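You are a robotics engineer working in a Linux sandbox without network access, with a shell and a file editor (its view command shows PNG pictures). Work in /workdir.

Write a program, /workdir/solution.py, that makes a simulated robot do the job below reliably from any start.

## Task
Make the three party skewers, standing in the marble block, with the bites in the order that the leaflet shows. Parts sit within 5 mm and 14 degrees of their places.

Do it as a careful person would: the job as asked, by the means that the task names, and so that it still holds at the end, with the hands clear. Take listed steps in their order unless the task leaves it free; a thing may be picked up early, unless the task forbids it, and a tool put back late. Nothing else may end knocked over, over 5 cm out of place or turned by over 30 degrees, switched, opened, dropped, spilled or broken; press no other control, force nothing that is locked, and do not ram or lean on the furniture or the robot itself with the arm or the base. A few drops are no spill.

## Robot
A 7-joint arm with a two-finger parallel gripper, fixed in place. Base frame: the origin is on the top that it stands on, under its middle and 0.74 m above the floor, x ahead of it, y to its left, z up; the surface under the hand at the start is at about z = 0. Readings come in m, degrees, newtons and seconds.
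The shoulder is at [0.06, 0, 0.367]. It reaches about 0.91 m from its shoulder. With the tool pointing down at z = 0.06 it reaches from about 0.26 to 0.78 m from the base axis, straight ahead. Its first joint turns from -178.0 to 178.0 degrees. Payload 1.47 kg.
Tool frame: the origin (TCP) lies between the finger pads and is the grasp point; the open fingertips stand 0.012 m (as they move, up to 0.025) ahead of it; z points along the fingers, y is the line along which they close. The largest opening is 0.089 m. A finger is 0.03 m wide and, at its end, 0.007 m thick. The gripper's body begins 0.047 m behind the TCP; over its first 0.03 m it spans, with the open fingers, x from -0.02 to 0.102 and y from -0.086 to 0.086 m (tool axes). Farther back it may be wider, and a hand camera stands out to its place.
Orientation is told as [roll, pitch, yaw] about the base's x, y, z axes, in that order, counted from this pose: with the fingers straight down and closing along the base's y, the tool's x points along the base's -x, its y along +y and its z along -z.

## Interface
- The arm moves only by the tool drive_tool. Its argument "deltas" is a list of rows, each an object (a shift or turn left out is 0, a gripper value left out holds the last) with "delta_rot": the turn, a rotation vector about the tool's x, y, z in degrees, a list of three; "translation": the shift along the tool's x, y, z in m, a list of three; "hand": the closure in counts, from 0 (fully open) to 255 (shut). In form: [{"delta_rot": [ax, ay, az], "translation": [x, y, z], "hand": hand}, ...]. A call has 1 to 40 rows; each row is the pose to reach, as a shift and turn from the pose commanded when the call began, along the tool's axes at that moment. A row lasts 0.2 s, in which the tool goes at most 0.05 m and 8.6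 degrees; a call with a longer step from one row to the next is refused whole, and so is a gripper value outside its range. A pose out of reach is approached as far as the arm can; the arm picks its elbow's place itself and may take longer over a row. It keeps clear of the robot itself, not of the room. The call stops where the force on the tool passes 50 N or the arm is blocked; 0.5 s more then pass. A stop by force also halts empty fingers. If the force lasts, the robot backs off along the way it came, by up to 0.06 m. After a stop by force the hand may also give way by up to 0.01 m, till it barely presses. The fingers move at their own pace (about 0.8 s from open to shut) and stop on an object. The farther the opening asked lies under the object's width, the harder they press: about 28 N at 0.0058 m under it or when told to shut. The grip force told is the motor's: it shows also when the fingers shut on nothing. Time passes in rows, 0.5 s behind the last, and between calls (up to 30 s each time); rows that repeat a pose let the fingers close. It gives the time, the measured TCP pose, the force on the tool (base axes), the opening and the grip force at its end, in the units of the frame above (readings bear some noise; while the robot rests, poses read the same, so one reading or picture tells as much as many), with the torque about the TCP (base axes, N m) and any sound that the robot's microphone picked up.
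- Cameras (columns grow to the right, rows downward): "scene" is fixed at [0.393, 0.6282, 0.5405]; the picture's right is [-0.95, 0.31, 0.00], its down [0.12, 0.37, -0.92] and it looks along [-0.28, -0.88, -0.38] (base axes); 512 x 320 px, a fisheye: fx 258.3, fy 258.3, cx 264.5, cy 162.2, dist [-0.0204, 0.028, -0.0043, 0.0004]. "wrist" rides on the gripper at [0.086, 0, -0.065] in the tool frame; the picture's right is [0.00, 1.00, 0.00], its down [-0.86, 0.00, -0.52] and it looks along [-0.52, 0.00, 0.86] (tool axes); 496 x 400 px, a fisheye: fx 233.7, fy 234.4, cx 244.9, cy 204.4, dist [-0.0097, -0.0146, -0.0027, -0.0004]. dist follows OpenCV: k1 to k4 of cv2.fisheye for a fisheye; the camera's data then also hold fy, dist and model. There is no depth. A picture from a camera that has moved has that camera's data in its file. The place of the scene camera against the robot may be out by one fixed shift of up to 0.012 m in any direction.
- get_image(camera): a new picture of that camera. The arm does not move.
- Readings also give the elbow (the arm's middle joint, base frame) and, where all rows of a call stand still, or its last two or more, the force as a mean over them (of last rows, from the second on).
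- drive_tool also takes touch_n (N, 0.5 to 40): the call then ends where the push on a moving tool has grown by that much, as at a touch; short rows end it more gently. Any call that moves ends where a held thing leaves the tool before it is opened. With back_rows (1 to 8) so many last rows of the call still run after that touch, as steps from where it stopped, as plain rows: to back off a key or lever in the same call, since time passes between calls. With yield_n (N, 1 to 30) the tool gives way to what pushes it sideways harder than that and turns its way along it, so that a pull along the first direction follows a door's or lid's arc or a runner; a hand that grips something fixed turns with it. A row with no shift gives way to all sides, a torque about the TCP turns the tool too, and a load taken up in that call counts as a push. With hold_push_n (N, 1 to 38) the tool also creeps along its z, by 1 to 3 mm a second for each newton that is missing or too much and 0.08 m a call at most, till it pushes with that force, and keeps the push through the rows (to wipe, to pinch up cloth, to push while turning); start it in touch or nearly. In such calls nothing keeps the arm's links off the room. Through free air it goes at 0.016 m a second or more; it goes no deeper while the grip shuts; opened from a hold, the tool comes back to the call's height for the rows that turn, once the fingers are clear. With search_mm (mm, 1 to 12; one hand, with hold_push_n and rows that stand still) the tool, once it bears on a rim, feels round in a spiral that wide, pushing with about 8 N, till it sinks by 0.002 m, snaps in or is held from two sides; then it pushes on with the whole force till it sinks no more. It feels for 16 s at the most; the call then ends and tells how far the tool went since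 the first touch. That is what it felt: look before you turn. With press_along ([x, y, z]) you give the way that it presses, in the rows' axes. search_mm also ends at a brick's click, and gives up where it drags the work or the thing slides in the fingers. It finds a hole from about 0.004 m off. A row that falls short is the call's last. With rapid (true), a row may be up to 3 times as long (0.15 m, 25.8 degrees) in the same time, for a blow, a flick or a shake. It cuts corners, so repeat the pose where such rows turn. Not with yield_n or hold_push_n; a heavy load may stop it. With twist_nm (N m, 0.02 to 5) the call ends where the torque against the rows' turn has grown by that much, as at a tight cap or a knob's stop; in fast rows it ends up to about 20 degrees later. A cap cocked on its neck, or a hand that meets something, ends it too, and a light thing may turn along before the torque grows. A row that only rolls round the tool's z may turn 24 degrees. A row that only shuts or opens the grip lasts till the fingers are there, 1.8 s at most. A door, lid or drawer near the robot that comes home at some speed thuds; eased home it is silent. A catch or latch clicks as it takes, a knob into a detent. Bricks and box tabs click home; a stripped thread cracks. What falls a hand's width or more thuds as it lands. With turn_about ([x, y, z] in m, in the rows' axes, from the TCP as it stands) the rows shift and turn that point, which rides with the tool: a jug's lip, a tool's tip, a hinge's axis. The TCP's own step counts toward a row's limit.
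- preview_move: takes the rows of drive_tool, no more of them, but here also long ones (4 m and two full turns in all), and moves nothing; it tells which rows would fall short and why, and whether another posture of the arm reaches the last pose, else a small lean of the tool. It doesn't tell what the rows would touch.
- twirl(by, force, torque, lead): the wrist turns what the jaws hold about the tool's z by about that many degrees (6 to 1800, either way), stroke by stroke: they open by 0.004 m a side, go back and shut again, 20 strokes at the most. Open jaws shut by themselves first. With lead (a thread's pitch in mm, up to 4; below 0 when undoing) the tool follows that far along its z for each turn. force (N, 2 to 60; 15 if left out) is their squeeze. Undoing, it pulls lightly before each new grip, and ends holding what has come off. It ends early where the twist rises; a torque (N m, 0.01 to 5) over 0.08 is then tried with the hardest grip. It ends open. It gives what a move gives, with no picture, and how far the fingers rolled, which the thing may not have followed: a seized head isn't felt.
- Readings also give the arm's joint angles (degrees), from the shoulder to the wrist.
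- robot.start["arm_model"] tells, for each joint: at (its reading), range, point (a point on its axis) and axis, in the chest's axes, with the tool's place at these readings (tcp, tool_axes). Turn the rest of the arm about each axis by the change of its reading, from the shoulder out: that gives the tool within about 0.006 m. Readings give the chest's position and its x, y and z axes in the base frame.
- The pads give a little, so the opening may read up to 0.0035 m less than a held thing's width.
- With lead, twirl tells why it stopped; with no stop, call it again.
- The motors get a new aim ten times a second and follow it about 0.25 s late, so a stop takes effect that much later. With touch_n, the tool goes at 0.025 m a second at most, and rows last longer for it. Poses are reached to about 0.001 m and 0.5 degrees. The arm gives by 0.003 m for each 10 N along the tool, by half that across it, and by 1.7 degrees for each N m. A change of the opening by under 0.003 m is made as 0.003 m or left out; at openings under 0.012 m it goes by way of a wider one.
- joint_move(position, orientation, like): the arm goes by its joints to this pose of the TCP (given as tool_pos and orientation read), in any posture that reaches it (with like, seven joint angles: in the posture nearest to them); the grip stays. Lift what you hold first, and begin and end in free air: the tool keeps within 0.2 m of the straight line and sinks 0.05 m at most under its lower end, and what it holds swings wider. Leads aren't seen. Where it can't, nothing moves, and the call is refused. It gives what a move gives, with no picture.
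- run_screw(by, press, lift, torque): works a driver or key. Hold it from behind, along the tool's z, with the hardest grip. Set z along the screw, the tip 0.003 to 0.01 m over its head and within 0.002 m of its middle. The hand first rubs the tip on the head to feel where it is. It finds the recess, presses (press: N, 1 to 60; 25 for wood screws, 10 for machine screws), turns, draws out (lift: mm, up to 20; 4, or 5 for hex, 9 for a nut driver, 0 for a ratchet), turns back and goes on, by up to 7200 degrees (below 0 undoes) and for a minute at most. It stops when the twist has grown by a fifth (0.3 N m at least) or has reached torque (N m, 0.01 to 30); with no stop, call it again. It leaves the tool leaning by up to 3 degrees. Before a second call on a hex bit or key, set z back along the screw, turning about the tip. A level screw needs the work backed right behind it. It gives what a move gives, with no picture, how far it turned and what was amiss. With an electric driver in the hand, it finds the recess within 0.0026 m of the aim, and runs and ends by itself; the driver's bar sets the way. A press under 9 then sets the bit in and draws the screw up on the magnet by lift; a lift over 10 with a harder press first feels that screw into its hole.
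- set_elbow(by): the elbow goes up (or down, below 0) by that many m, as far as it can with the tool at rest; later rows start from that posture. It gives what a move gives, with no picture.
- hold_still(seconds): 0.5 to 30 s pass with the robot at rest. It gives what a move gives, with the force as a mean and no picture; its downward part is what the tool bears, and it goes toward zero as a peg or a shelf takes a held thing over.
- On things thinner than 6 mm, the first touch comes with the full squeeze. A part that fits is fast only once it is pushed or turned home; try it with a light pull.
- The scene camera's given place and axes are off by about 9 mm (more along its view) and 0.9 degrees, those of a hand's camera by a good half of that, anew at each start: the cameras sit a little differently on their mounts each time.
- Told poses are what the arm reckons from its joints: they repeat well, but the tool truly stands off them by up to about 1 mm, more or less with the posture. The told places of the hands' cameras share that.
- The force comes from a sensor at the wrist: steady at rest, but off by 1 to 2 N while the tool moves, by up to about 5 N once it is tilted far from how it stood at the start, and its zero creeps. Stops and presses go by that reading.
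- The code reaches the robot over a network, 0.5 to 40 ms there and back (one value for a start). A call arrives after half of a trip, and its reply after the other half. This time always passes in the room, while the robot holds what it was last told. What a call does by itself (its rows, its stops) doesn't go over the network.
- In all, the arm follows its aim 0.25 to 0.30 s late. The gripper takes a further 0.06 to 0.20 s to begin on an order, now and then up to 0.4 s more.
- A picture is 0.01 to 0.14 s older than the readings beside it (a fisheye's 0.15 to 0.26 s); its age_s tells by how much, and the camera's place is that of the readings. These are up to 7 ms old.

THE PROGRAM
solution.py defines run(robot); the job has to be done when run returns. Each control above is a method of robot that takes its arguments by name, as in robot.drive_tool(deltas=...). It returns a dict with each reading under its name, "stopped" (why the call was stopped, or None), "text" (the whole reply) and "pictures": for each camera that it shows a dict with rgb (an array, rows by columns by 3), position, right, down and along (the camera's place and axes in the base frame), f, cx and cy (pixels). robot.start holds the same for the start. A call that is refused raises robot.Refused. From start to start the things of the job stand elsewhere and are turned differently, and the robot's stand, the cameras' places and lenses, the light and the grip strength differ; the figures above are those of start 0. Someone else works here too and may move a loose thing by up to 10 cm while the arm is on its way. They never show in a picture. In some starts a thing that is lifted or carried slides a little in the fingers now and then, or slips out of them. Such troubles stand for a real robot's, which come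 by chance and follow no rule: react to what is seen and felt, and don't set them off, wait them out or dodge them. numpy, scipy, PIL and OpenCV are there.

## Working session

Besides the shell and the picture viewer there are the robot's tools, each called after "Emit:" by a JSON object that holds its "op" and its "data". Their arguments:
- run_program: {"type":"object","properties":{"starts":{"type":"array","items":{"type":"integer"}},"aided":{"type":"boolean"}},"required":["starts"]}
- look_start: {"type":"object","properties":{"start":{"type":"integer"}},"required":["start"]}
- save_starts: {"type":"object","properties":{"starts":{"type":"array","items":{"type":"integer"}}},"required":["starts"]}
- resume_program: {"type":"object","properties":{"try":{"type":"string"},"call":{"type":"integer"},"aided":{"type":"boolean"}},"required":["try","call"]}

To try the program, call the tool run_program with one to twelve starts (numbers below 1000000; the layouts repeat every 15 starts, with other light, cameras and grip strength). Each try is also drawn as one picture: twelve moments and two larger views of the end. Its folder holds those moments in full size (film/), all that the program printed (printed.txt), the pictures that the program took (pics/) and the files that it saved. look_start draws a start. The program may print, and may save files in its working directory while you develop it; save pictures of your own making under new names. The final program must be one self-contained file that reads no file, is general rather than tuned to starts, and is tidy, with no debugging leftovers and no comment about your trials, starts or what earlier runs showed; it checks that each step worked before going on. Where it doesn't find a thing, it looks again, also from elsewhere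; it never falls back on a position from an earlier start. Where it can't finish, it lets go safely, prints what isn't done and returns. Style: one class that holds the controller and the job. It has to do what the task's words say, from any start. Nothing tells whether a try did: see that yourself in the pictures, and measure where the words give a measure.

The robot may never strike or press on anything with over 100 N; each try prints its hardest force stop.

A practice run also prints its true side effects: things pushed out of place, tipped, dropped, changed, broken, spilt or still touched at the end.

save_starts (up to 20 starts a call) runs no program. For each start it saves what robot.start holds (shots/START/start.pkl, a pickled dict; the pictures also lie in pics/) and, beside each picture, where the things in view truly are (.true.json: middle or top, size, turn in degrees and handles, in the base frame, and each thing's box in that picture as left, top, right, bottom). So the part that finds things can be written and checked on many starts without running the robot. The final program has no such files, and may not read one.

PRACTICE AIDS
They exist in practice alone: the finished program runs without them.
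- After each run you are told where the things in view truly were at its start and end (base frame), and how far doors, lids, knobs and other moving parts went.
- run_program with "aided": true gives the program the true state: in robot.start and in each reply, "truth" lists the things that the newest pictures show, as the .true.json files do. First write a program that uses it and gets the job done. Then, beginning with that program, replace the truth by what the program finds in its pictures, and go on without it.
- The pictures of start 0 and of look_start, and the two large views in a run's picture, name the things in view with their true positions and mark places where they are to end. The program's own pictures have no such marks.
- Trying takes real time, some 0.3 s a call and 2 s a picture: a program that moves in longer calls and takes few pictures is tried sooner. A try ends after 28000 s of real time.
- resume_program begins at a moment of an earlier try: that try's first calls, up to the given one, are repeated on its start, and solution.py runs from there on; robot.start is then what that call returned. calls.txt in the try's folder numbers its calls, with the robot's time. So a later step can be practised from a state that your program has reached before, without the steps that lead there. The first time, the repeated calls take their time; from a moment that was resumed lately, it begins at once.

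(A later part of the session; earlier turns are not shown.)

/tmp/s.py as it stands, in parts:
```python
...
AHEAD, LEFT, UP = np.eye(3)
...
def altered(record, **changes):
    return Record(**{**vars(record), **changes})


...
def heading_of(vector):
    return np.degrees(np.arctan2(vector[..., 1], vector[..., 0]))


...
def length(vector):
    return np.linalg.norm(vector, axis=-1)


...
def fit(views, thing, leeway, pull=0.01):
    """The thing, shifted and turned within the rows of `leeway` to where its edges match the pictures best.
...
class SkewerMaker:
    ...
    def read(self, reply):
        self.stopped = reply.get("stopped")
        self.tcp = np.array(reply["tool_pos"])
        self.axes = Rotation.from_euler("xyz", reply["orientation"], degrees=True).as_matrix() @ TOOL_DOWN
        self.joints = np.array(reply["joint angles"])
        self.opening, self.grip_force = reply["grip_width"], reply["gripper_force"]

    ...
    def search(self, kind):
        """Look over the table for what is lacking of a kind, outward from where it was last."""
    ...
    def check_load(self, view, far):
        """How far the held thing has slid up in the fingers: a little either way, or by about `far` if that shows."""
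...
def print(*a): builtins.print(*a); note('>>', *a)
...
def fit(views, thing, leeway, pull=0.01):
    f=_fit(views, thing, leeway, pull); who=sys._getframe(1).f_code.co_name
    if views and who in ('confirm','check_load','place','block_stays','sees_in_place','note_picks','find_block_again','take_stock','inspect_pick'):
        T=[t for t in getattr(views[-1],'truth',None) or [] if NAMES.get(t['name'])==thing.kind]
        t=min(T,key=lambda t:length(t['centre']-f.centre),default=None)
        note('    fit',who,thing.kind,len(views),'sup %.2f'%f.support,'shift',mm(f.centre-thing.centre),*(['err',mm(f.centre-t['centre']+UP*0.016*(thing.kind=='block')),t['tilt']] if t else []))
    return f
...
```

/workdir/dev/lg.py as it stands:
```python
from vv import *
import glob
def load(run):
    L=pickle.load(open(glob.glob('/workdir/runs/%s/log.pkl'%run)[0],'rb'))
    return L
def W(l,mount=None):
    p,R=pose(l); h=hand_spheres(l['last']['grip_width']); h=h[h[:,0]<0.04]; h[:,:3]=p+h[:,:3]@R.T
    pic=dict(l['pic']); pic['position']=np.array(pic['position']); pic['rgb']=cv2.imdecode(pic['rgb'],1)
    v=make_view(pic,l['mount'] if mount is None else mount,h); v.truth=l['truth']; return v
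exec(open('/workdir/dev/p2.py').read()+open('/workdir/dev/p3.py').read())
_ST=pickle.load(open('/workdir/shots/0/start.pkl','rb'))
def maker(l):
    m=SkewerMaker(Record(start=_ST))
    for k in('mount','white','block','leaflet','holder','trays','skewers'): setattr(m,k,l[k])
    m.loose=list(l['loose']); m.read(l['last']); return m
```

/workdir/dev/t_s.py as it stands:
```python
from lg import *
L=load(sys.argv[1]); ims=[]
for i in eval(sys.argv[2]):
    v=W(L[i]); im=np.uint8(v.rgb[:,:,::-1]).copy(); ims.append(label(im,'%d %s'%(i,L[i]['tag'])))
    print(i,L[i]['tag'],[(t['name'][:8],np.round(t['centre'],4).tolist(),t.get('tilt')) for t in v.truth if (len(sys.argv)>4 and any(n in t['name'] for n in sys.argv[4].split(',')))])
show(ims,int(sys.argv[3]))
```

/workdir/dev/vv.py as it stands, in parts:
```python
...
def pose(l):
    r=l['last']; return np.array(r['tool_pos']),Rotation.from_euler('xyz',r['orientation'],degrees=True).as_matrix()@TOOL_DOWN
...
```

```bash
cd /workdir/dev; sed -n 62,112p ../runs/049_start35/out.txt | cut -c1-220; echo ------; sed -n 42,92p ../runs/049_start40/out.txt | cut -c1-220
```

```text
   grip 0.0 0.0039 19.3
  hole [ 0.4699 -0.0694  0.    ] block [ 0.4699 -0.0694 -0.    ] -43.38 grip [-0.5  0.  57.3]
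  look 21 hover call 82 t 113.3 J [  0.   2. -10. 138.   0.  40. 123.]
    fit place hole 1 sup 0.79 shift [ 0.  -0.8  0. ]
   !! 84 120.7 stopped in row 20: the force on the tool changed by  [0.0, 0.0, 46.7] [0.01, 0.02, -0.02] [] [0.4706, -0.0704, 0.135] [-0.2, 0.2, 0.1] 0.0039 19.5
   feel pick depth 25.7 probes 1
  look 22 place call 86 t 121.7 J [ -0.  11.  -9. 140.   4.  29. 121.]
  look 23 sees_in_place call 92 t 127.6 J [-21.  -3.  -0. 149.  28.  31.  89.]
    fit sees_in_place pick 1 sup 0.45 shift [0.5 0.1 0.3] err [-0.5  0.7  0.3] 0
STEP pick 2 0
  look 24 look_at_holder call 97 t 133.8 J [ 27. -12.   1. 153.  -5.  42. 139.]
    fit inspect_pick pick 1 sup 0.48 shift [-0.1 -0.6  0. ] err [-1.2 -0.1  0. ] 0
   inspected 1 pick [0.3158 0.2159 0.074 ] like 1.00 sup 0.48 lean 0 err [-1.2 -0.1  0. ] 0
  plan pick [0.3158 0.2159 0.074 ] (0, 'lean 0', array([ 0.,  0., 57.]), 0.4)
  look 25 take call 101 t 138.8 J [ 41. -12.  -0. 155.  -0.  37.  70.]
    fit confirm pick 2 sup 0.50 shift [0.1 0.7 0. ] err [-1.2  0.7  0. ] 0
    fit confirm pick 1 sup 0.52 shift [ 0.4 -0.1  0. ] err [-0.8  0.6  0. ] 0
  look 26 take call 104 t 143.1 J [ 40.  -0.   0. 157.  -0.  24.  70.]
    fit confirm pick 3 sup 0.53 shift [ 0.3 -0.3  0. ] err [-0.8  0.4  0. ] 0
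    fit confirm pick 1 sup 0.58 shift [ 0.2 -0.2  0. ] err [-0.6  0.2  0. ] 0
   grip 0.0 0.0039 19.7
  hole [ 0.521  -0.1176  0.    ] block [ 0.4699 -0.0694 -0.    ] -43.38 grip [ 0.2 -0.  56.9]
  look 27 hover call 110 t 150.7 J [-14.  11.   0. 126.  -0.  42. 119.]
    fit place hole 1 sup 0.80 shift [-0.7 -0.7  0. ]
   !! 112 155.8 stopped in row 10: the force on the tool changed by  [-0.1, -0.1, 46.6] [0.07, 0.05, -0.01] [] [0.521, -0.1182, 0.1606] [0.1, 0.1, 0.6] 0.0036 19.7
   !! 115 160.1 stopped in row 10: the force on the tool changed by  [-0.1, 0.0, 46.6] [0.04, 0.01, 0.0] [] [0.52, -0.1163, 0.1608] [-0.2, 0.3, 0.5] 0.0036 19.8
   !! 118 164.4 stopped in row 10: the force on the tool changed by  [-0.2, -0.1, 46.6] [-0.01, 0.02, -0.01] [] [0.5228, -0.1193, 0.1607] [0.1, 0.4, 0.5] 0.0036 19.9
   !! 121 168.8 stopped in row 10: the force on the tool changed by  [-0.1, -0.1, 46.5] [0.01, -0.01, -0.01] [] [0.5223, -0.1163, 0.1603] [-0.2, 0.5, 0.7] 0.0036 19.7
   !! 124 173.2 stopped in row 10: the force on the tool changed by  [-0.1, 0.0, 46.5] [0.03, -0.01, 0.0] [] [0.5198, -0.1192, 0.1607] [-0.4, 0.3, 0.4] 0.0036 20.2
   !! 127 177.6 stopped in row 10: the force on the tool changed by  [-0.2, 0.0, 46.5] [-0.01, 0.01, -0.01] [] [0.5238, -0.1148, 0.1601] [-0.2, 0.5, 0.7] 0.0036 19.6
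   !! 130 182.0 stopped in row 10: the force on the tool changed by  [-0.1, 0.0, 46.6] [0.02, 0.01, -0.02] [] [0.5185, -0.1205, 0.1605] [-0.3, 0.3, 0.5] 0.0036 19.6
   !! 133 186.5 stopped in row 10: the force on the tool changed by  [-0.1, 0.0, 46.6] [0.01, 0.05, -0.02] [] [0.5211, -0.1146, 0.1603] [-0.1, 0.4, 0.4] 0.0036 19.4
   !! 136 190.8 stopped in row 9: the force on the tool changed by a [-0.2, 0.0, 46.6] [-0.01, -0.03, 0.0] [] [0.521, -0.1206, 0.1601] [-0.2, 0.1, 0.7] 0.0036 19.6
   !! 139 195.1 stopped in row 10: the force on the tool changed by  [-0.2, 0.0, 46.6] [0.02, 0.03, -0.01] [] [0.5238, -0.1176, 0.1601] [0.1, 0.1, 0.4] 0.0036 20.0
   !! 142 199.4 stopped in row 10: the force on the tool changed by  [-0.2, -0.1, 46.6] [0.05, -0.01, -0.01] [] [0.5184, -0.1184, 0.16] [0.1, 0.0, 0.7] 0.0036 19.1
   feel pick depth None probes 11
>> Setback: the pick does not go in
STEP pick 2 1
  SET DOWN
  look 28 look_at_holder call 153 t 216.4 J [ 28.  -7.   2. 151.  -0.  31.   6.]
    fit note_picks pick 1 sup 0.16 shift [4.9 6.9 0. ] err [ -9.2 165.2  -4. ] 0
    fit note_picks pick 1 sup 0.13 shift [2.5 1.2 0. ] err [-56.9 198.9  -4. ] 0
    fit note_picks pick 1 sup 0.14 shift [0.5 3.4 0. ] err [-104.2  240.4   -4. ] 0
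  look 29 sightings call 156 t 220.7 J [  7.   1. -21. 134.  -6.  46. -72.]
  look 30 sightings call 159 t 225.5 J [-34.   1.  -6. 134.   7.  47.  72.]
  look 31 sightings call 162 t 229.2 J [-32.  15.  -0. 115.   3.  55.  23.]
    stray 3 pick [ 0.4414 -0.1932  0.07  ] like 0.55 sup 0.50 lean 0 err [-0.6 -0.2  0. ] 0
  look 32 inspect_pick call 165 t 238.1 J [-16.   6.  -1. 133. -14.  44. -66.]
  look 33 inspect_pick call 168 t 243.3 J [-23.  -3. -13. 144.  15.  35. 102.]
  look 34 inspect_pick call 171 t 245.9 J [-34.   4.  -3. 135.  15.  43.  72.]
  look 35 inspect_pick call 174 t 249.2 J [-27.  18.  -0. 115.   0.  58.   2.]
------
   grip 0.0 0.0036 25.5
  hole [ 0.3942 -0.0126 -0.    ] block [ 0.4386 -0.0669 -0.    ] -50.73 grip [ 0.4 -0.  57. ]
  look 15 hover call 52 t 82.4 J [ -3. -13.   1. 155.   0.  39. 138.]
    fit place hole 1 sup 0.80 shift [ 0.3 -0.3  0. ]
   !! 54 88.8 stopped in row 18: the force on the tool changed by  [0.0, -0.1, 39.3] [-0.04, -0.03, 0.0] [] [0.3948, -0.0124, 0.1349] [-0.2, 0.5, 0.4] 0.0036 25.6
   feel pick depth 22.1 probes 1
  look 16 place call 56 t 89.8 J [ -4.  -1.   2. 157.   0.  24. 138.]
  look 17 sees_in_place call 62 t 96.5 J [-19. -13.   1. 158.  26.  37.  71.]
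    fit sees_in_place pick 1 sup 0.51 shift [ 0.6  0.4 -0.6] err [ 1.8  0.8 -0.6] 0
STEP pick 1 0
  look 18 look_at_holder call 67 t 102.0 J [ 34.  -8.  -0. 152.  -3.  31.  19.]
    fit inspect_pick pick 1 sup 0.62 shift [0.4 0.2 0. ] err [1.7 1.2 0. ] 0
   inspected 1 pick [0.3427 0.1942 0.074 ] like 1.00 sup 0.62 lean 0 err [1.7 1.2 0. ] 0
  plan pick [0.3427 0.1942 0.074 ] (0, 'lean 0', array([ 0.,  0., 57.]), 0.3)
  look 19 take call 71 t 107.2 J [ 36. -10.  -2. 153.  -0.  37. -55.]
    fit confirm pick 2 sup 0.57 shift [-0.1 -0.   0. ] err [1.6 1.1 0. ] 0
    fit confirm pick 1 sup 0.52 shift [0.  0.2 0. ] err [1.6 1.3 0. ] 0
  look 20 take call 74 t 111.6 J [ 36.   1.  -2. 155.   0.  24. -56.]
    fit confirm pick 3 sup 0.53 shift [0.1 0.1 0. ] err [1.7 1.2 0. ] 0
    fit confirm pick 1 sup 0.49 shift [0.1 0.3 0. ] err [1.7 1.5 0. ] 0
   grip 0.0 0.0036 25.7
  hole [ 0.4386 -0.0669  0.    ] block [ 0.4386 -0.0669 -0.    ] -50.73 grip [-0.2  0.  57.1]
  look 21 hover call 80 t 118.9 J [ -7.  -4.  -3. 145.  -0.  39. -49.]
    fit place hole 1 sup 0.83 shift [-0.1  0.3  0. ]
   !! 82 123.4 stopped in row 5: the force on the tool changed by a [0.0, 0.0, -140.7] [-0.02, -0.02, 0.0] [] [0.439, -0.0672, 0.1611] [-0.3, 0.2, 0.6] 0.0036 25.4
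   !! 85 126.7 stopped in row 5: the force on the tool changed by a [0.0, 0.0, -140.7] [0.01, -0.01, 0.0] [] [0.4408, -0.0683, 0.1613] [-0.3, 0.2, 0.4] 0.0036 25.9
   !! 88 130.0 stopped in row 4: the force on the tool changed by a [0.0, 0.0, -140.7] [0.0, 0.03, 0.0] [] [0.4377, -0.0647, 0.1611] [-0.1, 0.3, 0.6] 0.0036 25.4
   !! 91 133.3 stopped in row 5: the force on the tool changed by a [0.0, 0.0, -140.7] [0.01, 0.01, 0.0] [] [0.4376, -0.0681, 0.1612] [0.0, 0.2, 0.6] 0.0036 25.6
   !! 94 136.6 stopped in row 5: the force on the tool changed by a [0.0, 0.0, -140.7] [0.0, 0.02, -0.01] [] [0.441, -0.0654, 0.1608] [-0.2, 0.2, 0.3] 0.0036 25.3
   !! 97 139.9 stopped in row 4: the force on the tool changed by a [0.0, 0.0, -140.7] [0.01, 0.03, -0.01] [] [0.4354, -0.0686, 0.161] [-0.2, 0.3, 0.7] 0.0036 25.4
   !! 100 143.3 stopped in row 5: the force on the tool changed by a [0.0, 0.0, -140.7] [-0.02, 0.0, 0.0] [] [0.4424, -0.0642, 0.1605] [-0.1, 0.1, 0.5] 0.0036 26.0
   !! 103 146.7 stopped in row 4: the force on the tool changed by a [0.0, 0.0, -140.7] [-0.03, -0.02, 0.0] [] [0.4388, -0.0694, 0.1607] [-0.2, 0.4, 0.4] 0.0036 25.8
   !! 106 150.0 stopped in row 5: the force on the tool changed by a [0.0, 0.0, -140.7] [-0.02, 0.02, 0.01] [] [0.4392, -0.0642, 0.1605] [0.1, 0.3, 0.4] 0.0036 25.6
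   !! 109 153.3 stopped in row 5: the force on the tool changed by a [-0.1, 0.0, -140.7] [-0.01, -0.01, 0.0] [] [0.4356, -0.0658, 0.1604] [-0.7, 0.3, 0.8] 0.0036 25.6
   !! 112 156.9 stopped in row 6: the force on the tool changed by a [0.0, 0.0, -140.7] [-0.01, -0.03, 0.01] [] [0.4417, -0.067, 0.1581] [-0.1, 0.1, 0.4] 0.0036 26.0
   feel pick depth None probes 11
>> Setback: the pick does not go in
STEP pick 1 1
  SET DOWN
   !! 117 167.5 stopped in row 14: the force on the tool changed by  [-0.1, -0.1, -89.9] [-0.01, -0.02, 0.0] [] [0.4156, -0.2312, 0.1257] [-0.2, 0.1, 0.7] 0.0036 25.1
  look 22 look_at_holder call 123 t 175.4 J [ 33.  -9.   3. 152.   6.  32. -36.]
    fit note_picks pick 1 sup 0.13 shift [2.5 0.2 0. ] err [ 83.8 -88.4   0. ] 0
    fit note_picks pick 1 sup 0.13 shift [1.4 2.4 0. ] err [ 42.6 -41.5   0. ] 0
    fit note_picks pick 1 sup 0.58 shift [0.7 0.3 0. ] err [1.8 1.1 0. ] 0
  look 23 sightings call 126 t 178.4 J [-15.  -3.  -4. 138.  -8.  44. -86.]
  look 24 sightings call 129 t 183.5 J [-28.   2. -18. 132.   8.  47.  71.]
  look 25 sightings call 132 t 187.2 J [-36.  16.  -3. 114.   3.  55.  22.]
    stray 3 pick [ 0.3951 -0.1684  0.0129] like 0.63 sup 0.47 lean 84 err [ 1.1 -3.4  0.9] 85
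  look 26 inspect_pick call 137 t 198.6 J [-30.   1.  -4. 157.  27.  19.  95.]
  look 27 inspect_pick call 142 t 205.0 J [-28.   7.  -2. 145.   1.  28.  49.]
  look 28 inspect_pick call 147 t 210.7 J [-19.  14.   0. 136. -12.  38. -35.]
```

```bash
cd /workdir/dev; cat > t_q.py <<'E'
from lg import *
for run,i in (('049_start35',27),('049_start35',21),('049_start40',21),('049_start40',15)):
    L=load(run); l=L[i]; p,R=pose(l)
    for t in l['truth']:
        if 'pick' in t['name'] and t['centre'][2]>0.09 or 'block' in t['name']: print(run,i,{k:v for k,v in t.items() if k!='box'})
    print('  tcp',p,'grip point',p+R@l['held'].grip,'block',l['block'].centre, heading_of(l['block'].frame[:,0]), 'x',R[:,0])
E
python t_q.py; python t_s.py 049_start35 "[21,27]" 2; cp ../v/m.png ../v/m1.png;  python t_s.py 049_start40 "[15,21]" 2
```

```text
049_start35 27 {'name': 'marble block', 'centre': [0.471, -0.07, 0.016], 'size': [0.21, 0.075, 0.032], 'yaw': -44.0, 'tilt': 0, 'foot_top_z': [0.0, 0.032]}
049_start35 27 {'name': 'party pick', 'centre': [0.519, -0.118, 0.139], 'size': [0.018, 0.018, 0.14], 'yaw': -133.0, 'tilt': 2, 'foot_top_z': [0.069, 0.209]}
  tcp [ 0.52 -0.12  0.2 ] grip point [ 0.52 -0.12  0.14] block [ 0.47 -0.07 -0.  ] -43.37552511167405 x [-0.69 -0.73  0.  ]
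049_start35 21 {'name': 'marble block', 'centre': [0.471, -0.07, 0.016], 'size': [0.21, 0.075, 0.032], 'yaw': -44.0, 'tilt': 0, 'foot_top_z': [0.0, 0.032]}
049_start35 21 {'name': 'party pick', 'centre': [0.47, -0.069, 0.142], 'size': [0.018, 0.018, 0.14], 'yaw': -115.0, 'tilt': 0, 'foot_top_z': [0.072, 0.212]}
  tcp [ 0.47 -0.07  0.2 ] grip point [ 0.47 -0.07  0.14] block [ 0.47 -0.07 -0.  ] -43.37552511167405 x [-0.69 -0.73  0.  ]
049_start40 21 {'name': 'marble block', 'centre': [0.437, -0.067, 0.016], 'size': [0.21, 0.075, 0.032], 'yaw': -51.0, 'tilt': 0, 'foot_top_z': [0.0, 0.032]}
049_start40 21 {'name': 'party pick', 'centre': [0.436, -0.067, 0.139], 'size': [0.018, 0.018, 0.14], 'yaw': -105.0, 'tilt': 3, 'foot_top_z': [0.068, 0.209]}
  tcp [ 0.44 -0.07  0.2 ] grip point [ 0.44 -0.07  0.14] block [ 0.44 -0.07 -0.  ] -50.73424169614936 x [0.77 0.63 0.  ]
049_start40 15 {'name': 'marble block', 'centre': [0.437, -0.067, 0.016], 'size': [0.21, 0.075, 0.032], 'yaw': -51.0, 'tilt': 0, 'foot_top_z': [0.0, 0.032]}
049_start40 15 {'name': 'party pick', 'centre': [0.394, -0.012, 0.142], 'size': [0.018, 0.018, 0.14], 'yaw': 75.0, 'tilt': 0, 'foot_top_z': [0.072, 0.212]}
  tcp [ 0.39 -0.01  0.2 ] grip point [ 0.39 -0.01  0.14] block [ 0.44 -0.07 -0.  ] -50.73424169614936 x [-0.77 -0.63 -0.  ]
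21 hover []
27 hover []
15 hover []
21 hover []
```

View /workdir/v/m1.png

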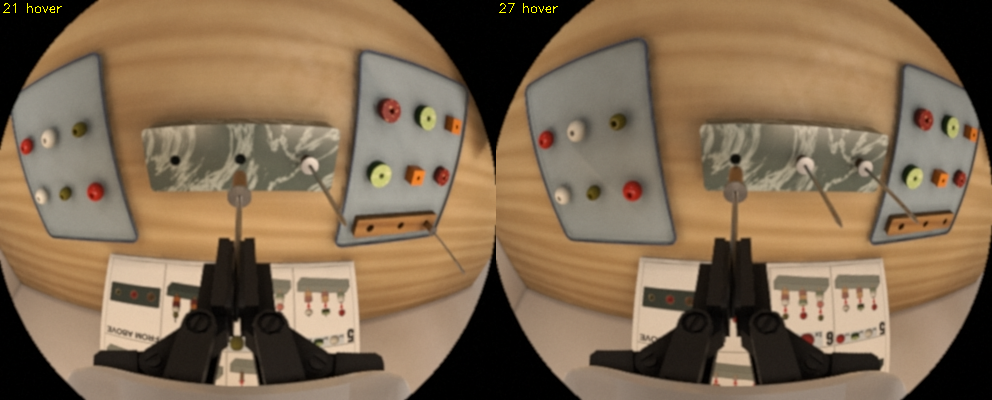

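View /workdir/v/m.png

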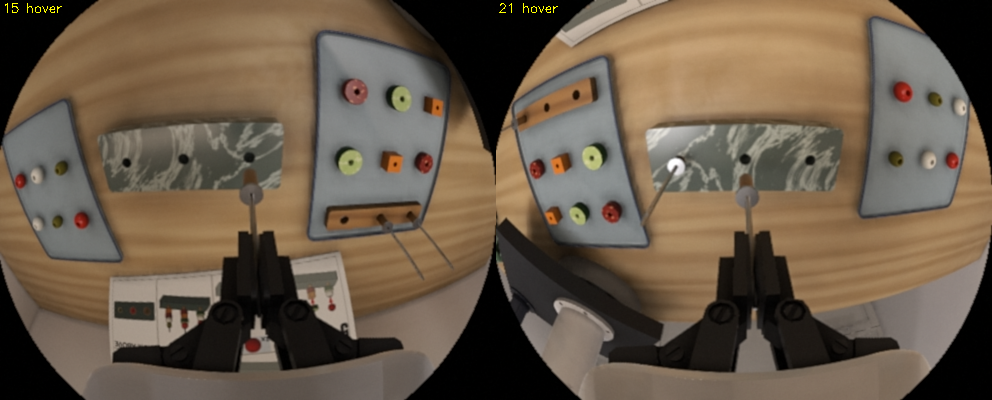

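```bash
cd /workdir/runs; for r in 03[0-9] 04[0-9]; do n=$(ls -d ${r}_start* 2>/dev/null | wc -l); :; done; for d in 03?_start* 04?_start*; do c=$(grep -c "pick does not go in" $d/printed.txt 2>/dev/null); [ "$c" != "0" ] && echo $d $c; done; ls -d 03?_start* 04?_start* | wc -l; grep -h "feel pick" 0[34]?_start*/out.txt | awk '{print $NF}' | sort -n | uniq -c; grep -h "feel [a-oq-z]" 0[34]?_start*/out.txt | awk '{print $NF}' | sort -n | uniq -c
```

```text
033_start6319 2
035_start314 1
039_start203 1
039_start212 1
041_start201 1
041_start211 1
041_start212 1
041_start215 1
041_start6319 3
042_start203 1
042_start6319 2
049_start35 1
049_start40 1
95
      1 -1.3]
      2 -0.8]
      1 -0.7]
      2 -0.6]
      1 -0.5]
      2 -0.4]
      4 -0.3]
      2 -0.2]
      8 -0.1]
      3 ]
      4 0.1]
      2 0.2]
      2 0.3]
      4 0.4]
      1 0.5]
      3 0.6]
      2 0.9]
     89 1
      1 1.7]
     14 2
     16 3
      7 4
      3 5
      2 8
     12 11
    246 1
      1 2
      1 3
```

```bash
cd /workdir/dev; cat > t_q.py <<'E'
from lg import *
import re,os
for d in sorted(glob.glob('/workdir/runs/0[34]?_start*/log.pkl')):
    run=d.split('/')[-2]; txt=open(os.path.dirname(d)+'/out.txt').read().split('\n')
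    hov=None; rows=[]
    for s in txt:
        m=re.match(r'  look (\d+) hover',s)
        if m: hov=int(m.group(1)); bias=''
        if 'BIAS' in s: bias=s.strip()
        m=re.match(r'   feel pick depth (\S+) probes (\d+)',s)
        if m and int(m.group(2))>1: rows.append((hov,m.group(1),m.group(2),bias))
    if not rows: continue
    L=load(run)
    for i,dep,n,bias in rows:
        l=L[i]; p,R=pose(l)
        if not l['truth']: print(run,i,dep,n,'no truth'); continue
        c=p+R@l['held'].grip
        T=[t for t in l['truth'] if 'pick' in t['name']]
        if not T: continue
        t=min(T,key=lambda t:length(t['centre']-c))
        e=np.array(t['centre'])-c; ax=np.array([np.cross(R[:,1],UP),R[:,1],UP])
        print(run,i,dep,n,'tilt',t['tilt'],'err',np.round(ax@e*1000,1),'hand tilt',l['held'].tilt,'grip',np.round(l['held'].grip*1000),bias)
E
python t_q.py
```

```text
041_start201 15 27.0 3 tilt 0 err [-0.3 -0.   0.3] hand tilt 0 grip [ 1. -0. 57.] BIAS [2.9 0.6]
041_start201 21 None 11 tilt 0 err [-0.  -0.6  0.3] hand tilt 0 grip [ 1. -0. 57.] BIAS [-0.  3.]
041_start201 36 25.1 2 tilt 0 err [-1.2  0.3  0.4] hand tilt 0 grip [-0. -0. 57.] BIAS [-2.  -2.2]
041_start203 16 25.9 3 tilt 0 err [ 0.7 -0.  -0.2] hand tilt 0 grip [ 1.  0. 57.] BIAS [3.  0.5]
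041_start203 22 23.0 4 tilt 1 err [ 1.5  0.2 -0.3] hand tilt 10 grip [-8. -0. 56.] BIAS [ 1.3 -2.7]
041_start203 28 22.8 2 tilt 0 err [ 0.8 -0.3 -0. ] hand tilt 20 grip [-13.  -0.  55.] BIAS [-2.2  2.1]
041_start208 15 26.1 4 tilt 0 err [-0.2 -0.1 -0.4] hand tilt 0 grip [ 1.  0. 57.] BIAS [ 0. -3.]
041_start208 21 25.3 2 tilt 0 err [ 0.6 -0.4 -0.1] hand tilt 0 grip [-0. -0. 57.] BIAS [-3.   0.5]
041_start208 27 22.8 8 tilt 0 err [0.3 0.4 0.1] hand tilt 10 grip [-7.  0. 56.] BIAS [-1.7  2.5]
041_start211 15 24.9 5 tilt 0 err [-0.6 -0.   0.1] hand tilt 10 grip [-7.  0. 56.] BIAS [1.8 2.4]
041_start211 21 None 11 tilt 0 err [ 0.  -0.5  0.1] hand tilt 10 grip [-7.  0. 57.] BIAS [-0.5  3. ]
041_start211 36 23.7 2 tilt 0 err [-0.7 -0.2  0.1] hand tilt 10 grip [-7.  0. 56.] BIAS [-2.8 -1. ]
041_start211 42 19.6 3 tilt 0 err [ 0.2 -0.6  0.1] hand tilt 10 grip [-7. -0. 56.] BIAS [2.2 2.1]
041_start212 15 24.8 2 tilt 0 err [-0.3  0.   0.1] hand tilt 0 grip [ 0. -0. 57.] BIAS [-2.3 -1.9]
041_start212 21 None 11 tilt 0 err [-0.3  0.4  0.2] hand tilt 0 grip [ 0. -0. 57.] BIAS [-1.4  2.6]
041_start215 15 23.0 3 tilt 0 err [ 0.9  0.5 -0. ] hand tilt 0 grip [ 0.  0. 57.] BIAS [2.  2.2]
041_start215 21 26.1 4 tilt 0 err [0.6 0.6 0.3] hand tilt 0 grip [-0.  0. 57.] BIAS [ 1.8 -2.4]
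041_start215 27 None 11 tilt 0 err [-0.9 -0.4 -0. ] hand tilt 0 grip [ 0. -0. 57.] BIAS [ 1.3 -2.7]
041_start215 42 24.5 3 tilt 0 err [-0.6 -0.4  0.3] hand tilt 0 grip [ 0. -0. 57.] BIAS [ 2.8 -1. ]
041_start314 15 25.8 5 tilt 0 err [0.1 0.3 0.4] hand tilt 0 grip [ 0. -0. 57.] BIAS [1.3 2.7]
041_start314 21 25.2 3 tilt 0 err [ 0.2  0.2 -0.2] hand tilt 0 grip [ 0. -0. 57.] BIAS [ 2.4 -1.8]
041_start314 27 22.8 2 tilt 1 err [0.3 0.4 0.3] hand tilt 0 grip [ 1.  0. 57.] BIAS [-2.   2.2]
041_start6319 15 None 11 tilt 0 err [ 1.8 -0.6 -0.1] hand tilt 0 grip [ 0. -0. 57.] BIAS [-0.7 -2.9]
041_start6319 30 None 11 tilt 1 err [ 1.5 -0.4  0.2] hand tilt 0 grip [ 0. -0. 57.] BIAS [0.6 2.9]
041_start6319 45 22.9 5 tilt 0 err [ 0.3  0.7 -1.1] hand tilt 55 grip [-33.  -0.  42.] BIAS [-2.   2.2]
041_start6319 51 None 11 tilt 0 err [-0.4 -0.  -0.1] hand tilt 0 grip [ 0.  0. 57.] BIAS [1.5 2.6]
041_start6319 86 21.1 4 tilt 0 err [  0.8  -0.1 -26.6] hand tilt 0 grip [ 0. -0. 57.] BIAS [ 0.5 -3. ]
042_start201 15 25.7 3 tilt 0 err [-0.2 -0.5  0.7] hand tilt 0 grip [ 0. -0. 57.] BIAS [2.9 0.6]
042_start201 21 25.0 3 tilt 0 err [0.  0.3 0.3] hand tilt 0 grip [ 0.  0. 57.] BIAS [-0.  3.]
042_start201 27 22.8 2 tilt 0 err [ 1.2 -0.1  0.2] hand tilt 0 grip [ 0. -0. 57.] BIAS [-0.6 -2.9]
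042_start203 16 23.6 2 tilt 0 err [ 0.3 -0.2  0.1] hand tilt 0 grip [ 0.  0. 57.] BIAS [-3.  -0.5]
042_start203 22 24.2 2 tilt 0 err [ 0.1 -0.4 -0.5] hand tilt 10 grip [-7.  0. 57.] BIAS [ 1.3 -2.7]
042_start203 28 None 11 tilt 0 err [-0.7 -0.6 -0.6] hand tilt 20 grip [-15.   0.  54.] BIAS [-2.2  2.1]
042_start208 15 26.1 2 tilt 0 err [-0.  -0.4 -0. ] hand tilt 0 grip [ 0. -0. 57.] BIAS [ 0. -3.]
042_start208 21 25.6 4 tilt 0 err [-0.3 -0.2  0.1] hand tilt 0 grip [-0.  0. 57.] BIAS [-3.   0.5]
042_start208 27 22.2 3 tilt 0 err [ 0.7 -0.3 -0. ] hand tilt 10 grip [-7. -0. 56.] BIAS [-1.7  2.5]
042_start211 19 21.3 3 tilt 0 err [ 0.9 -0.3 -0.2] hand tilt 10 grip [-8.  0. 56.] BIAS [1.  2.8]
042_start211 25 22.5 2 tilt 0 err [ 0.2 -0.   0.1] hand tilt 10 grip [-8.  0. 57.] BIAS [ 0.9 -2.8]
042_start212 15 26.6 4 tilt 0 err [-0.8  0.3  0.4] hand tilt 0 grip [-0.  0. 57.] BIAS [-2.3 -1.9]
042_start212 21 24.8 3 tilt 0 err [-0.1  0.2  0.4] hand tilt 0 grip [ 0.  0. 58.] BIAS [-1.4  2.6]
042_start215 25 21.3 3 tilt 0 err [0.8 0.3 0.1] hand tilt 0 grip [ 1.  0. 57.] BIAS [2.5 1.6]
042_start215 31 26.1 2 tilt 0 err [-1.2 -0.7  0.1] hand tilt 0 grip [ 0.  0. 57.] BIAS [-2.3 -2. ]
042_start215 37 24.6 3 tilt 1 err [-1.2 -0.4  0.2] hand tilt 0 grip [ 0.  0. 57.] BIAS [1.5 2.6]
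042_start314 15 24.9 3 tilt 0 err [0.1 0.3 0.1] hand tilt 0 grip [ 0. -0. 57.] BIAS [1.3 2.7]
042_start314 21 24.2 2 tilt 0 err [-0.7  0.2  0.2] hand tilt 0 grip [ 0. -0. 57.] BIAS [ 2.4 -1.8]
042_start314 27 25.9 4 tilt 0 err [ 0.2 -0.  -0.1] hand tilt 0 grip [ 1.  0. 57.] BIAS [-2.   2.2]
042_start6319 29 None 11 tilt 0 err [1.1 0.3 0.2] hand tilt 0 grip [ 0. -0. 57.] BIAS [2.8 1.2]
042_start6319 59 None 11 tilt 0 err [ 0.8 -0.2  1.3] hand tilt 54 grip [-33.   0.  46.] BIAS [ 1.  -2.8]
043_start208 30 24.5 2 tilt 0 err [ 0.6 -0.4  0. ] hand tilt 0 grip [-0.  0. 57.] 
048_start44 33 14.6 8 tilt 0 err [ 2.7  0.2 -0.1] hand tilt 0 grip [ 0.  0. 57.] 
048_start8 27 23.4 3 tilt 0 err [0.2 0.1 0.6] hand tilt 10 grip [-7. -0. 57.] 
049_start35 27 None 11 tilt 2 err [-1.8 -0.  -1.9] hand tilt 0 grip [ 0. -0. 57.] 
049_start40 21 None 11 tilt 3 err [ 2.5 -0.7 -1.8] hand tilt 0 grip [-0.  0. 57.] 
049_start40 40 26.1 3 tilt 1 err [-0.3 -0.6 -1. ] hand tilt 84 grip [-41.   0.  19.] 
```

```bash
cd /workdir/dev; cat > t_q2.py <<'E'
from lg import *
import re,os
for d in sorted(glob.glob('/workdir/runs/04?_start*/log.pkl')):
    run=d.split('/')[-2]; txt=open(os.path.dirname(d)+'/out.txt').read().split('\n')
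    hov=None; rows=[]; zs=[]
    for s in txt:
        m=re.match(r'  look (\d+) hover',s)
        if m: hov=int(m.group(1)); zs=[]
        m=re.search(r'!! .* \[\] \[(\S+), (\S+), (\S+)\] \[',s)
        if m: zs.append(float(m.group(3)))
        m=re.match(r'   feel pick depth (\S+) probes (\d+)',s)
        if m and int(m.group(2))>1: rows.append((hov,m.group(1),m.group(2),list(zs)))
    if not rows: continue
    L=load(run)
    for i,dep,n,zs in rows:
        l=L[i]; p,R=pose(l)
        if not l['truth']: continue
        h=l['held']; c=p+R@h.grip
        T=[t for t in l['truth'] if 'pick' in t['name']]
        t=min(T,key=lambda t:length(t['centre']-c))
        e=np.array(t['centre'])-c; ax=np.array([np.cross(R[:,1],UP),R[:,1],UP])
        m=maker(l); m.held=h; v=W(l); s=m.check_load(v,-0.018)
        zc=zs[0]+(R@h.grip)[2]-0.07-0.032
        # tilt fit with the slide known from the touch
        th=altered(h,centre=c-UP*zc+UP*0.0,frame=R@h.in_hand)
        arm=c-(p+R@[0,0,0.015]); y=R[:,1]
        lee=np.array([np.r_[np.cross(y,arm),y]*0.1, np.r_[0.001*y,0,0,0]])
        f=fit([v],th,lee,pull=0.01); foot=f.centre-f.frame[:,2]*0.07-(th.centre-th.frame[:,2]*0.07)
        print(run,i,n,'tilt',t['tilt'],'err',np.round(ax@e*1000,1),'ht',h.tilt,'s_app %.1f'%(s*1000),'contact %.1f'%(zc*1000),'foot',np.round(ax@foot*1000,1),'sup %.2f'%f.support)
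E
python t_q2.py
```

```text
041_start201 15 3 tilt 0 err [-0.3 -0.   0.3] ht 0 s_app -2.4 contact -0.4 foot [-1.5  0.1  0. ] sup 0.47
041_start201 21 11 tilt 0 err [-0.  -0.6  0.3] ht 0 s_app -0.1 contact -0.2 foot [-0.4 -0.4  0. ] sup 0.50
041_start201 36 2 tilt 0 err [-1.2  0.3  0.4] ht 0 s_app -0.6 contact -0.2 foot [-0.2 -0.7 -0. ] sup 0.50
041_start203 16 3 tilt 0 err [ 0.7 -0.  -0.2] ht 0 s_app -2.0 contact 0.1 foot [-0.9  0.6  0. ] sup 0.42
041_start203 22 4 tilt 1 err [ 1.5  0.2 -0.3] ht 10 s_app 1.1 contact 0.1 foot [ 1.1 -0.9  0. ] sup 0.31
041_start203 28 2 tilt 0 err [ 0.8 -0.3 -0. ] ht 20 s_app 1.2 contact -0.1 foot [-0.5  1.   0. ] sup 0.28
041_start208 15 4 tilt 0 err [-0.2 -0.1 -0.4] ht 0 s_app -1.9 contact -0.0 foot [-1.1 -0.7  0. ] sup 0.47
041_start208 21 2 tilt 0 err [ 0.6 -0.4 -0.1] ht 0 s_app -1.0 contact -0.3 foot [-1.6 -0.5  0. ] sup 0.46
041_start208 27 8 tilt 0 err [0.3 0.4 0.1] ht 10 s_app 1.7 contact 0.1 foot [0.5 0.2 0. ] sup 0.38
041_start211 15 5 tilt 0 err [-0.6 -0.   0.1] ht 10 s_app -0.6 contact 0.0 foot [-0.8  0.5  0. ] sup 0.39
041_start211 21 11 tilt 0 err [ 0.  -0.5  0.1] ht 10 s_app 0.6 contact -0.3 foot [ 0.3  0.1 -0. ] sup 0.39
041_start211 36 2 tilt 0 err [-0.7 -0.2  0.1] ht 10 s_app 0.3 contact 0.2 foot [ 0.5 -0.   0. ] sup 0.38
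041_start211 42 3 tilt 0 err [ 0.2 -0.6  0.1] ht 10 s_app -0.0 contact 0.1 foot [0.5 0.2 0. ] sup 0.45
041_start212 15 2 tilt 0 err [-0.3  0.   0.1] ht 0 s_app -0.4 contact -0.1 foot [-0.4  0.3 -0. ] sup 0.45
041_start212 21 11 tilt 0 err [-0.3  0.4  0.2] ht 0 s_app 0.1 contact -0.2 foot [-0.6  0.5  0. ] sup 0.43
041_start215 15 3 tilt 0 err [ 0.9  0.5 -0. ] ht 0 s_app -2.0 contact -0.2 foot [-2.   0.1  0. ] sup 0.49
041_start215 21 4 tilt 0 err [0.6 0.6 0.3] ht 0 s_app -1.8 contact 0.0 foot [-1.  -0.4  0. ] sup 0.52
041_start215 27 11 tilt 0 err [-0.9 -0.4 -0. ] ht 0 s_app -0.9 contact 0.0 foot [-0.2  0.1  0. ] sup 0.51
041_start215 42 3 tilt 0 err [-0.6 -0.4  0.3] ht 0 s_app -0.2 contact -0.1 foot [-0.2  0.1  0. ] sup 0.51
041_start314 15 5 tilt 0 err [0.1 0.3 0.4] ht 0 s_app -1.3 contact -0.1 foot [-0.9  0.1  0. ] sup 0.51
041_start314 21 3 tilt 0 err [ 0.2  0.2 -0.2] ht 0 s_app -0.8 contact -0.1 foot [-0.6  0.1  0. ] sup 0.48
041_start314 27 2 tilt 1 err [0.3 0.4 0.3] ht 0 s_app 1.3 contact -0.0 foot [ 1.3 -0.3 -0. ] sup 0.47
041_start6319 15 11 tilt 0 err [ 1.8 -0.6 -0.1] ht 0 s_app 0.9 contact -0.1 foot [ 0.4  0.7 -0. ] sup 0.58
041_start6319 30 11 tilt 1 err [ 1.5 -0.4  0.2] ht 0 s_app 1.5 contact 0.0 foot [1.6 0.8 0. ] sup 0.57
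041_start6319 45 5 tilt 0 err [ 0.3  0.7 -1.1] ht 55 s_app 0.0 contact 1.1 foot [0. 0. 0.] sup 0.00
041_start6319 51 11 tilt 0 err [-0.4 -0.  -0.1] ht 0 s_app -2.9 contact 1.9 foot [-0.8  0.4  0. ] sup 0.59
041_start6319 86 4 tilt 0 err [  0.8  -0.1 -26.6] ht 0 s_app -23.6 contact 26.7 foot [ 0.6 -1.3  0. ] sup 0.56
042_start201 15 3 tilt 0 err [-0.2 -0.5  0.7] ht 0 s_app -1.1 contact -0.4 foot [-1.3  0.4  0. ] sup 0.53
042_start201 21 3 tilt 0 err [0.  0.3 0.3] ht 0 s_app -1.0 contact -0.2 foot [-0.2  0.1  0. ] sup 0.49
042_start201 27 2 tilt 0 err [ 1.2 -0.1  0.2] ht 0 s_app 1.8 contact -0.2 foot [ 1.6 -0.3 -0. ] sup 0.49
042_start203 16 2 tilt 0 err [ 0.3 -0.2  0.1] ht 0 s_app 0.4 contact -0.1 foot [ 0.6 -0.4 -0. ] sup 0.49
042_start203 22 2 tilt 0 err [ 0.1 -0.4 -0.5] ht 10 s_app -0.3 contact 0.3 foot [-0. -0. -0.] sup 0.34
042_start203 28 11 tilt 0 err [-0.7 -0.6 -0.6] ht 20 s_app -5.5 contact 0.4 foot [12.7 -1.1  0.5] sup 0.24
042_start208 15 2 tilt 0 err [-0.  -0.4 -0. ] ht 0 s_app -2.1 contact 0.0 foot [-1.3 -0.9  0. ] sup 0.45
042_start208 21 4 tilt 0 err [-0.3 -0.2  0.1] ht 0 s_app -1.0 contact -0.3 foot [-1.3 -1.   0. ] sup 0.46
042_start208 27 3 tilt 0 err [ 0.7 -0.3 -0. ] ht 10 s_app 2.1 contact 0.0 foot [ 1.3 -0.1 -0. ] sup 0.38
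042_start211 19 3 tilt 0 err [ 0.9 -0.3 -0.2] ht 10 s_app 3.6 contact -0.3 foot [2.  0.4 0. ] sup 0.45
042_start211 25 2 tilt 0 err [ 0.2 -0.   0.1] ht 10 s_app 1.5 contact 0.0 foot [1.1 0.1 0. ] sup 0.39
042_start212 15 4 tilt 0 err [-0.8  0.3  0.4] ht 0 s_app -2.1 contact -0.3 foot [-1.2  0.3  0. ] sup 0.45
042_start212 21 3 tilt 0 err [-0.1  0.2  0.4] ht 0 s_app -0.7 contact -0.0 foot [-0.3  0.3  0. ] sup 0.44
042_start215 25 3 tilt 0 err [0.8 0.3 0.1] ht 0 s_app -0.6 contact 0.0 foot [-0.7 -0.3  0. ] sup 0.47
042_start215 31 2 tilt 0 err [-1.2 -0.7  0.1] ht 0 s_app -1.6 contact -0.2 foot [-1.4 -0.   0. ] sup 0.50
042_start215 37 3 tilt 1 err [-1.2 -0.4  0.2] ht 0 s_app -0.5 contact 0.3 foot [-0.4  0.3  0. ] sup 0.50
042_start314 15 3 tilt 0 err [0.1 0.3 0.1] ht 0 s_app -0.8 contact -0.1 foot [-0.6 -0.2  0. ] sup 0.48
042_start314 21 2 tilt 0 err [-0.7  0.2  0.2] ht 0 s_app -0.3 contact -0.1 foot [-0.5 -0.2  0. ] sup 0.48
042_start314 27 4 tilt 0 err [ 0.2 -0.  -0.1] ht 0 s_app -1.3 contact -0.1 foot [-0.9 -0.3  0. ] sup 0.48
042_start6319 29 11 tilt 0 err [1.1 0.3 0.2] ht 0 s_app 1.2 contact -0.3 foot [0.8 0.9 0. ] sup 0.59
042_start6319 59 11 tilt 0 err [ 0.8 -0.2  1.3] ht 54 s_app 0.0 contact -1.0 foot [0. 0. 0.] sup 0.00
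043_start208 30 2 tilt 0 err [ 0.6 -0.4  0. ] ht 0 s_app -0.5 contact -2.8 foot [-2.5 -0.9  0. ] sup 0.45
048_start44 33 8 tilt 0 err [ 2.7  0.2 -0.1] ht 0 s_app 4.0 contact 0.3 foot [ 3.3 -0.5  0. ] sup 0.52
048_start8 27 3 tilt 0 err [0.2 0.1 0.6] ht 10 s_app 0.6 contact -3.4 foot [-1.1  0.4  0. ] sup 0.43
049_start35 27 11 tilt 2 err [-1.8 -0.  -1.9] ht 0 s_app -8.3 contact 1.7 foot [-4.6  0.1  0.1] sup 0.45
049_start40 21 11 tilt 3 err [ 2.5 -0.7 -1.8] ht 0 s_app 4.3 contact 2.0 foot [4.6 0.6 0.1] sup 0.43
049_start40 40 3 tilt 1 err [-0.3 -0.6 -1. ] ht 84 s_app -3.0 contact 0.3 foot [1.1 0.3 0. ] sup 0.54
```

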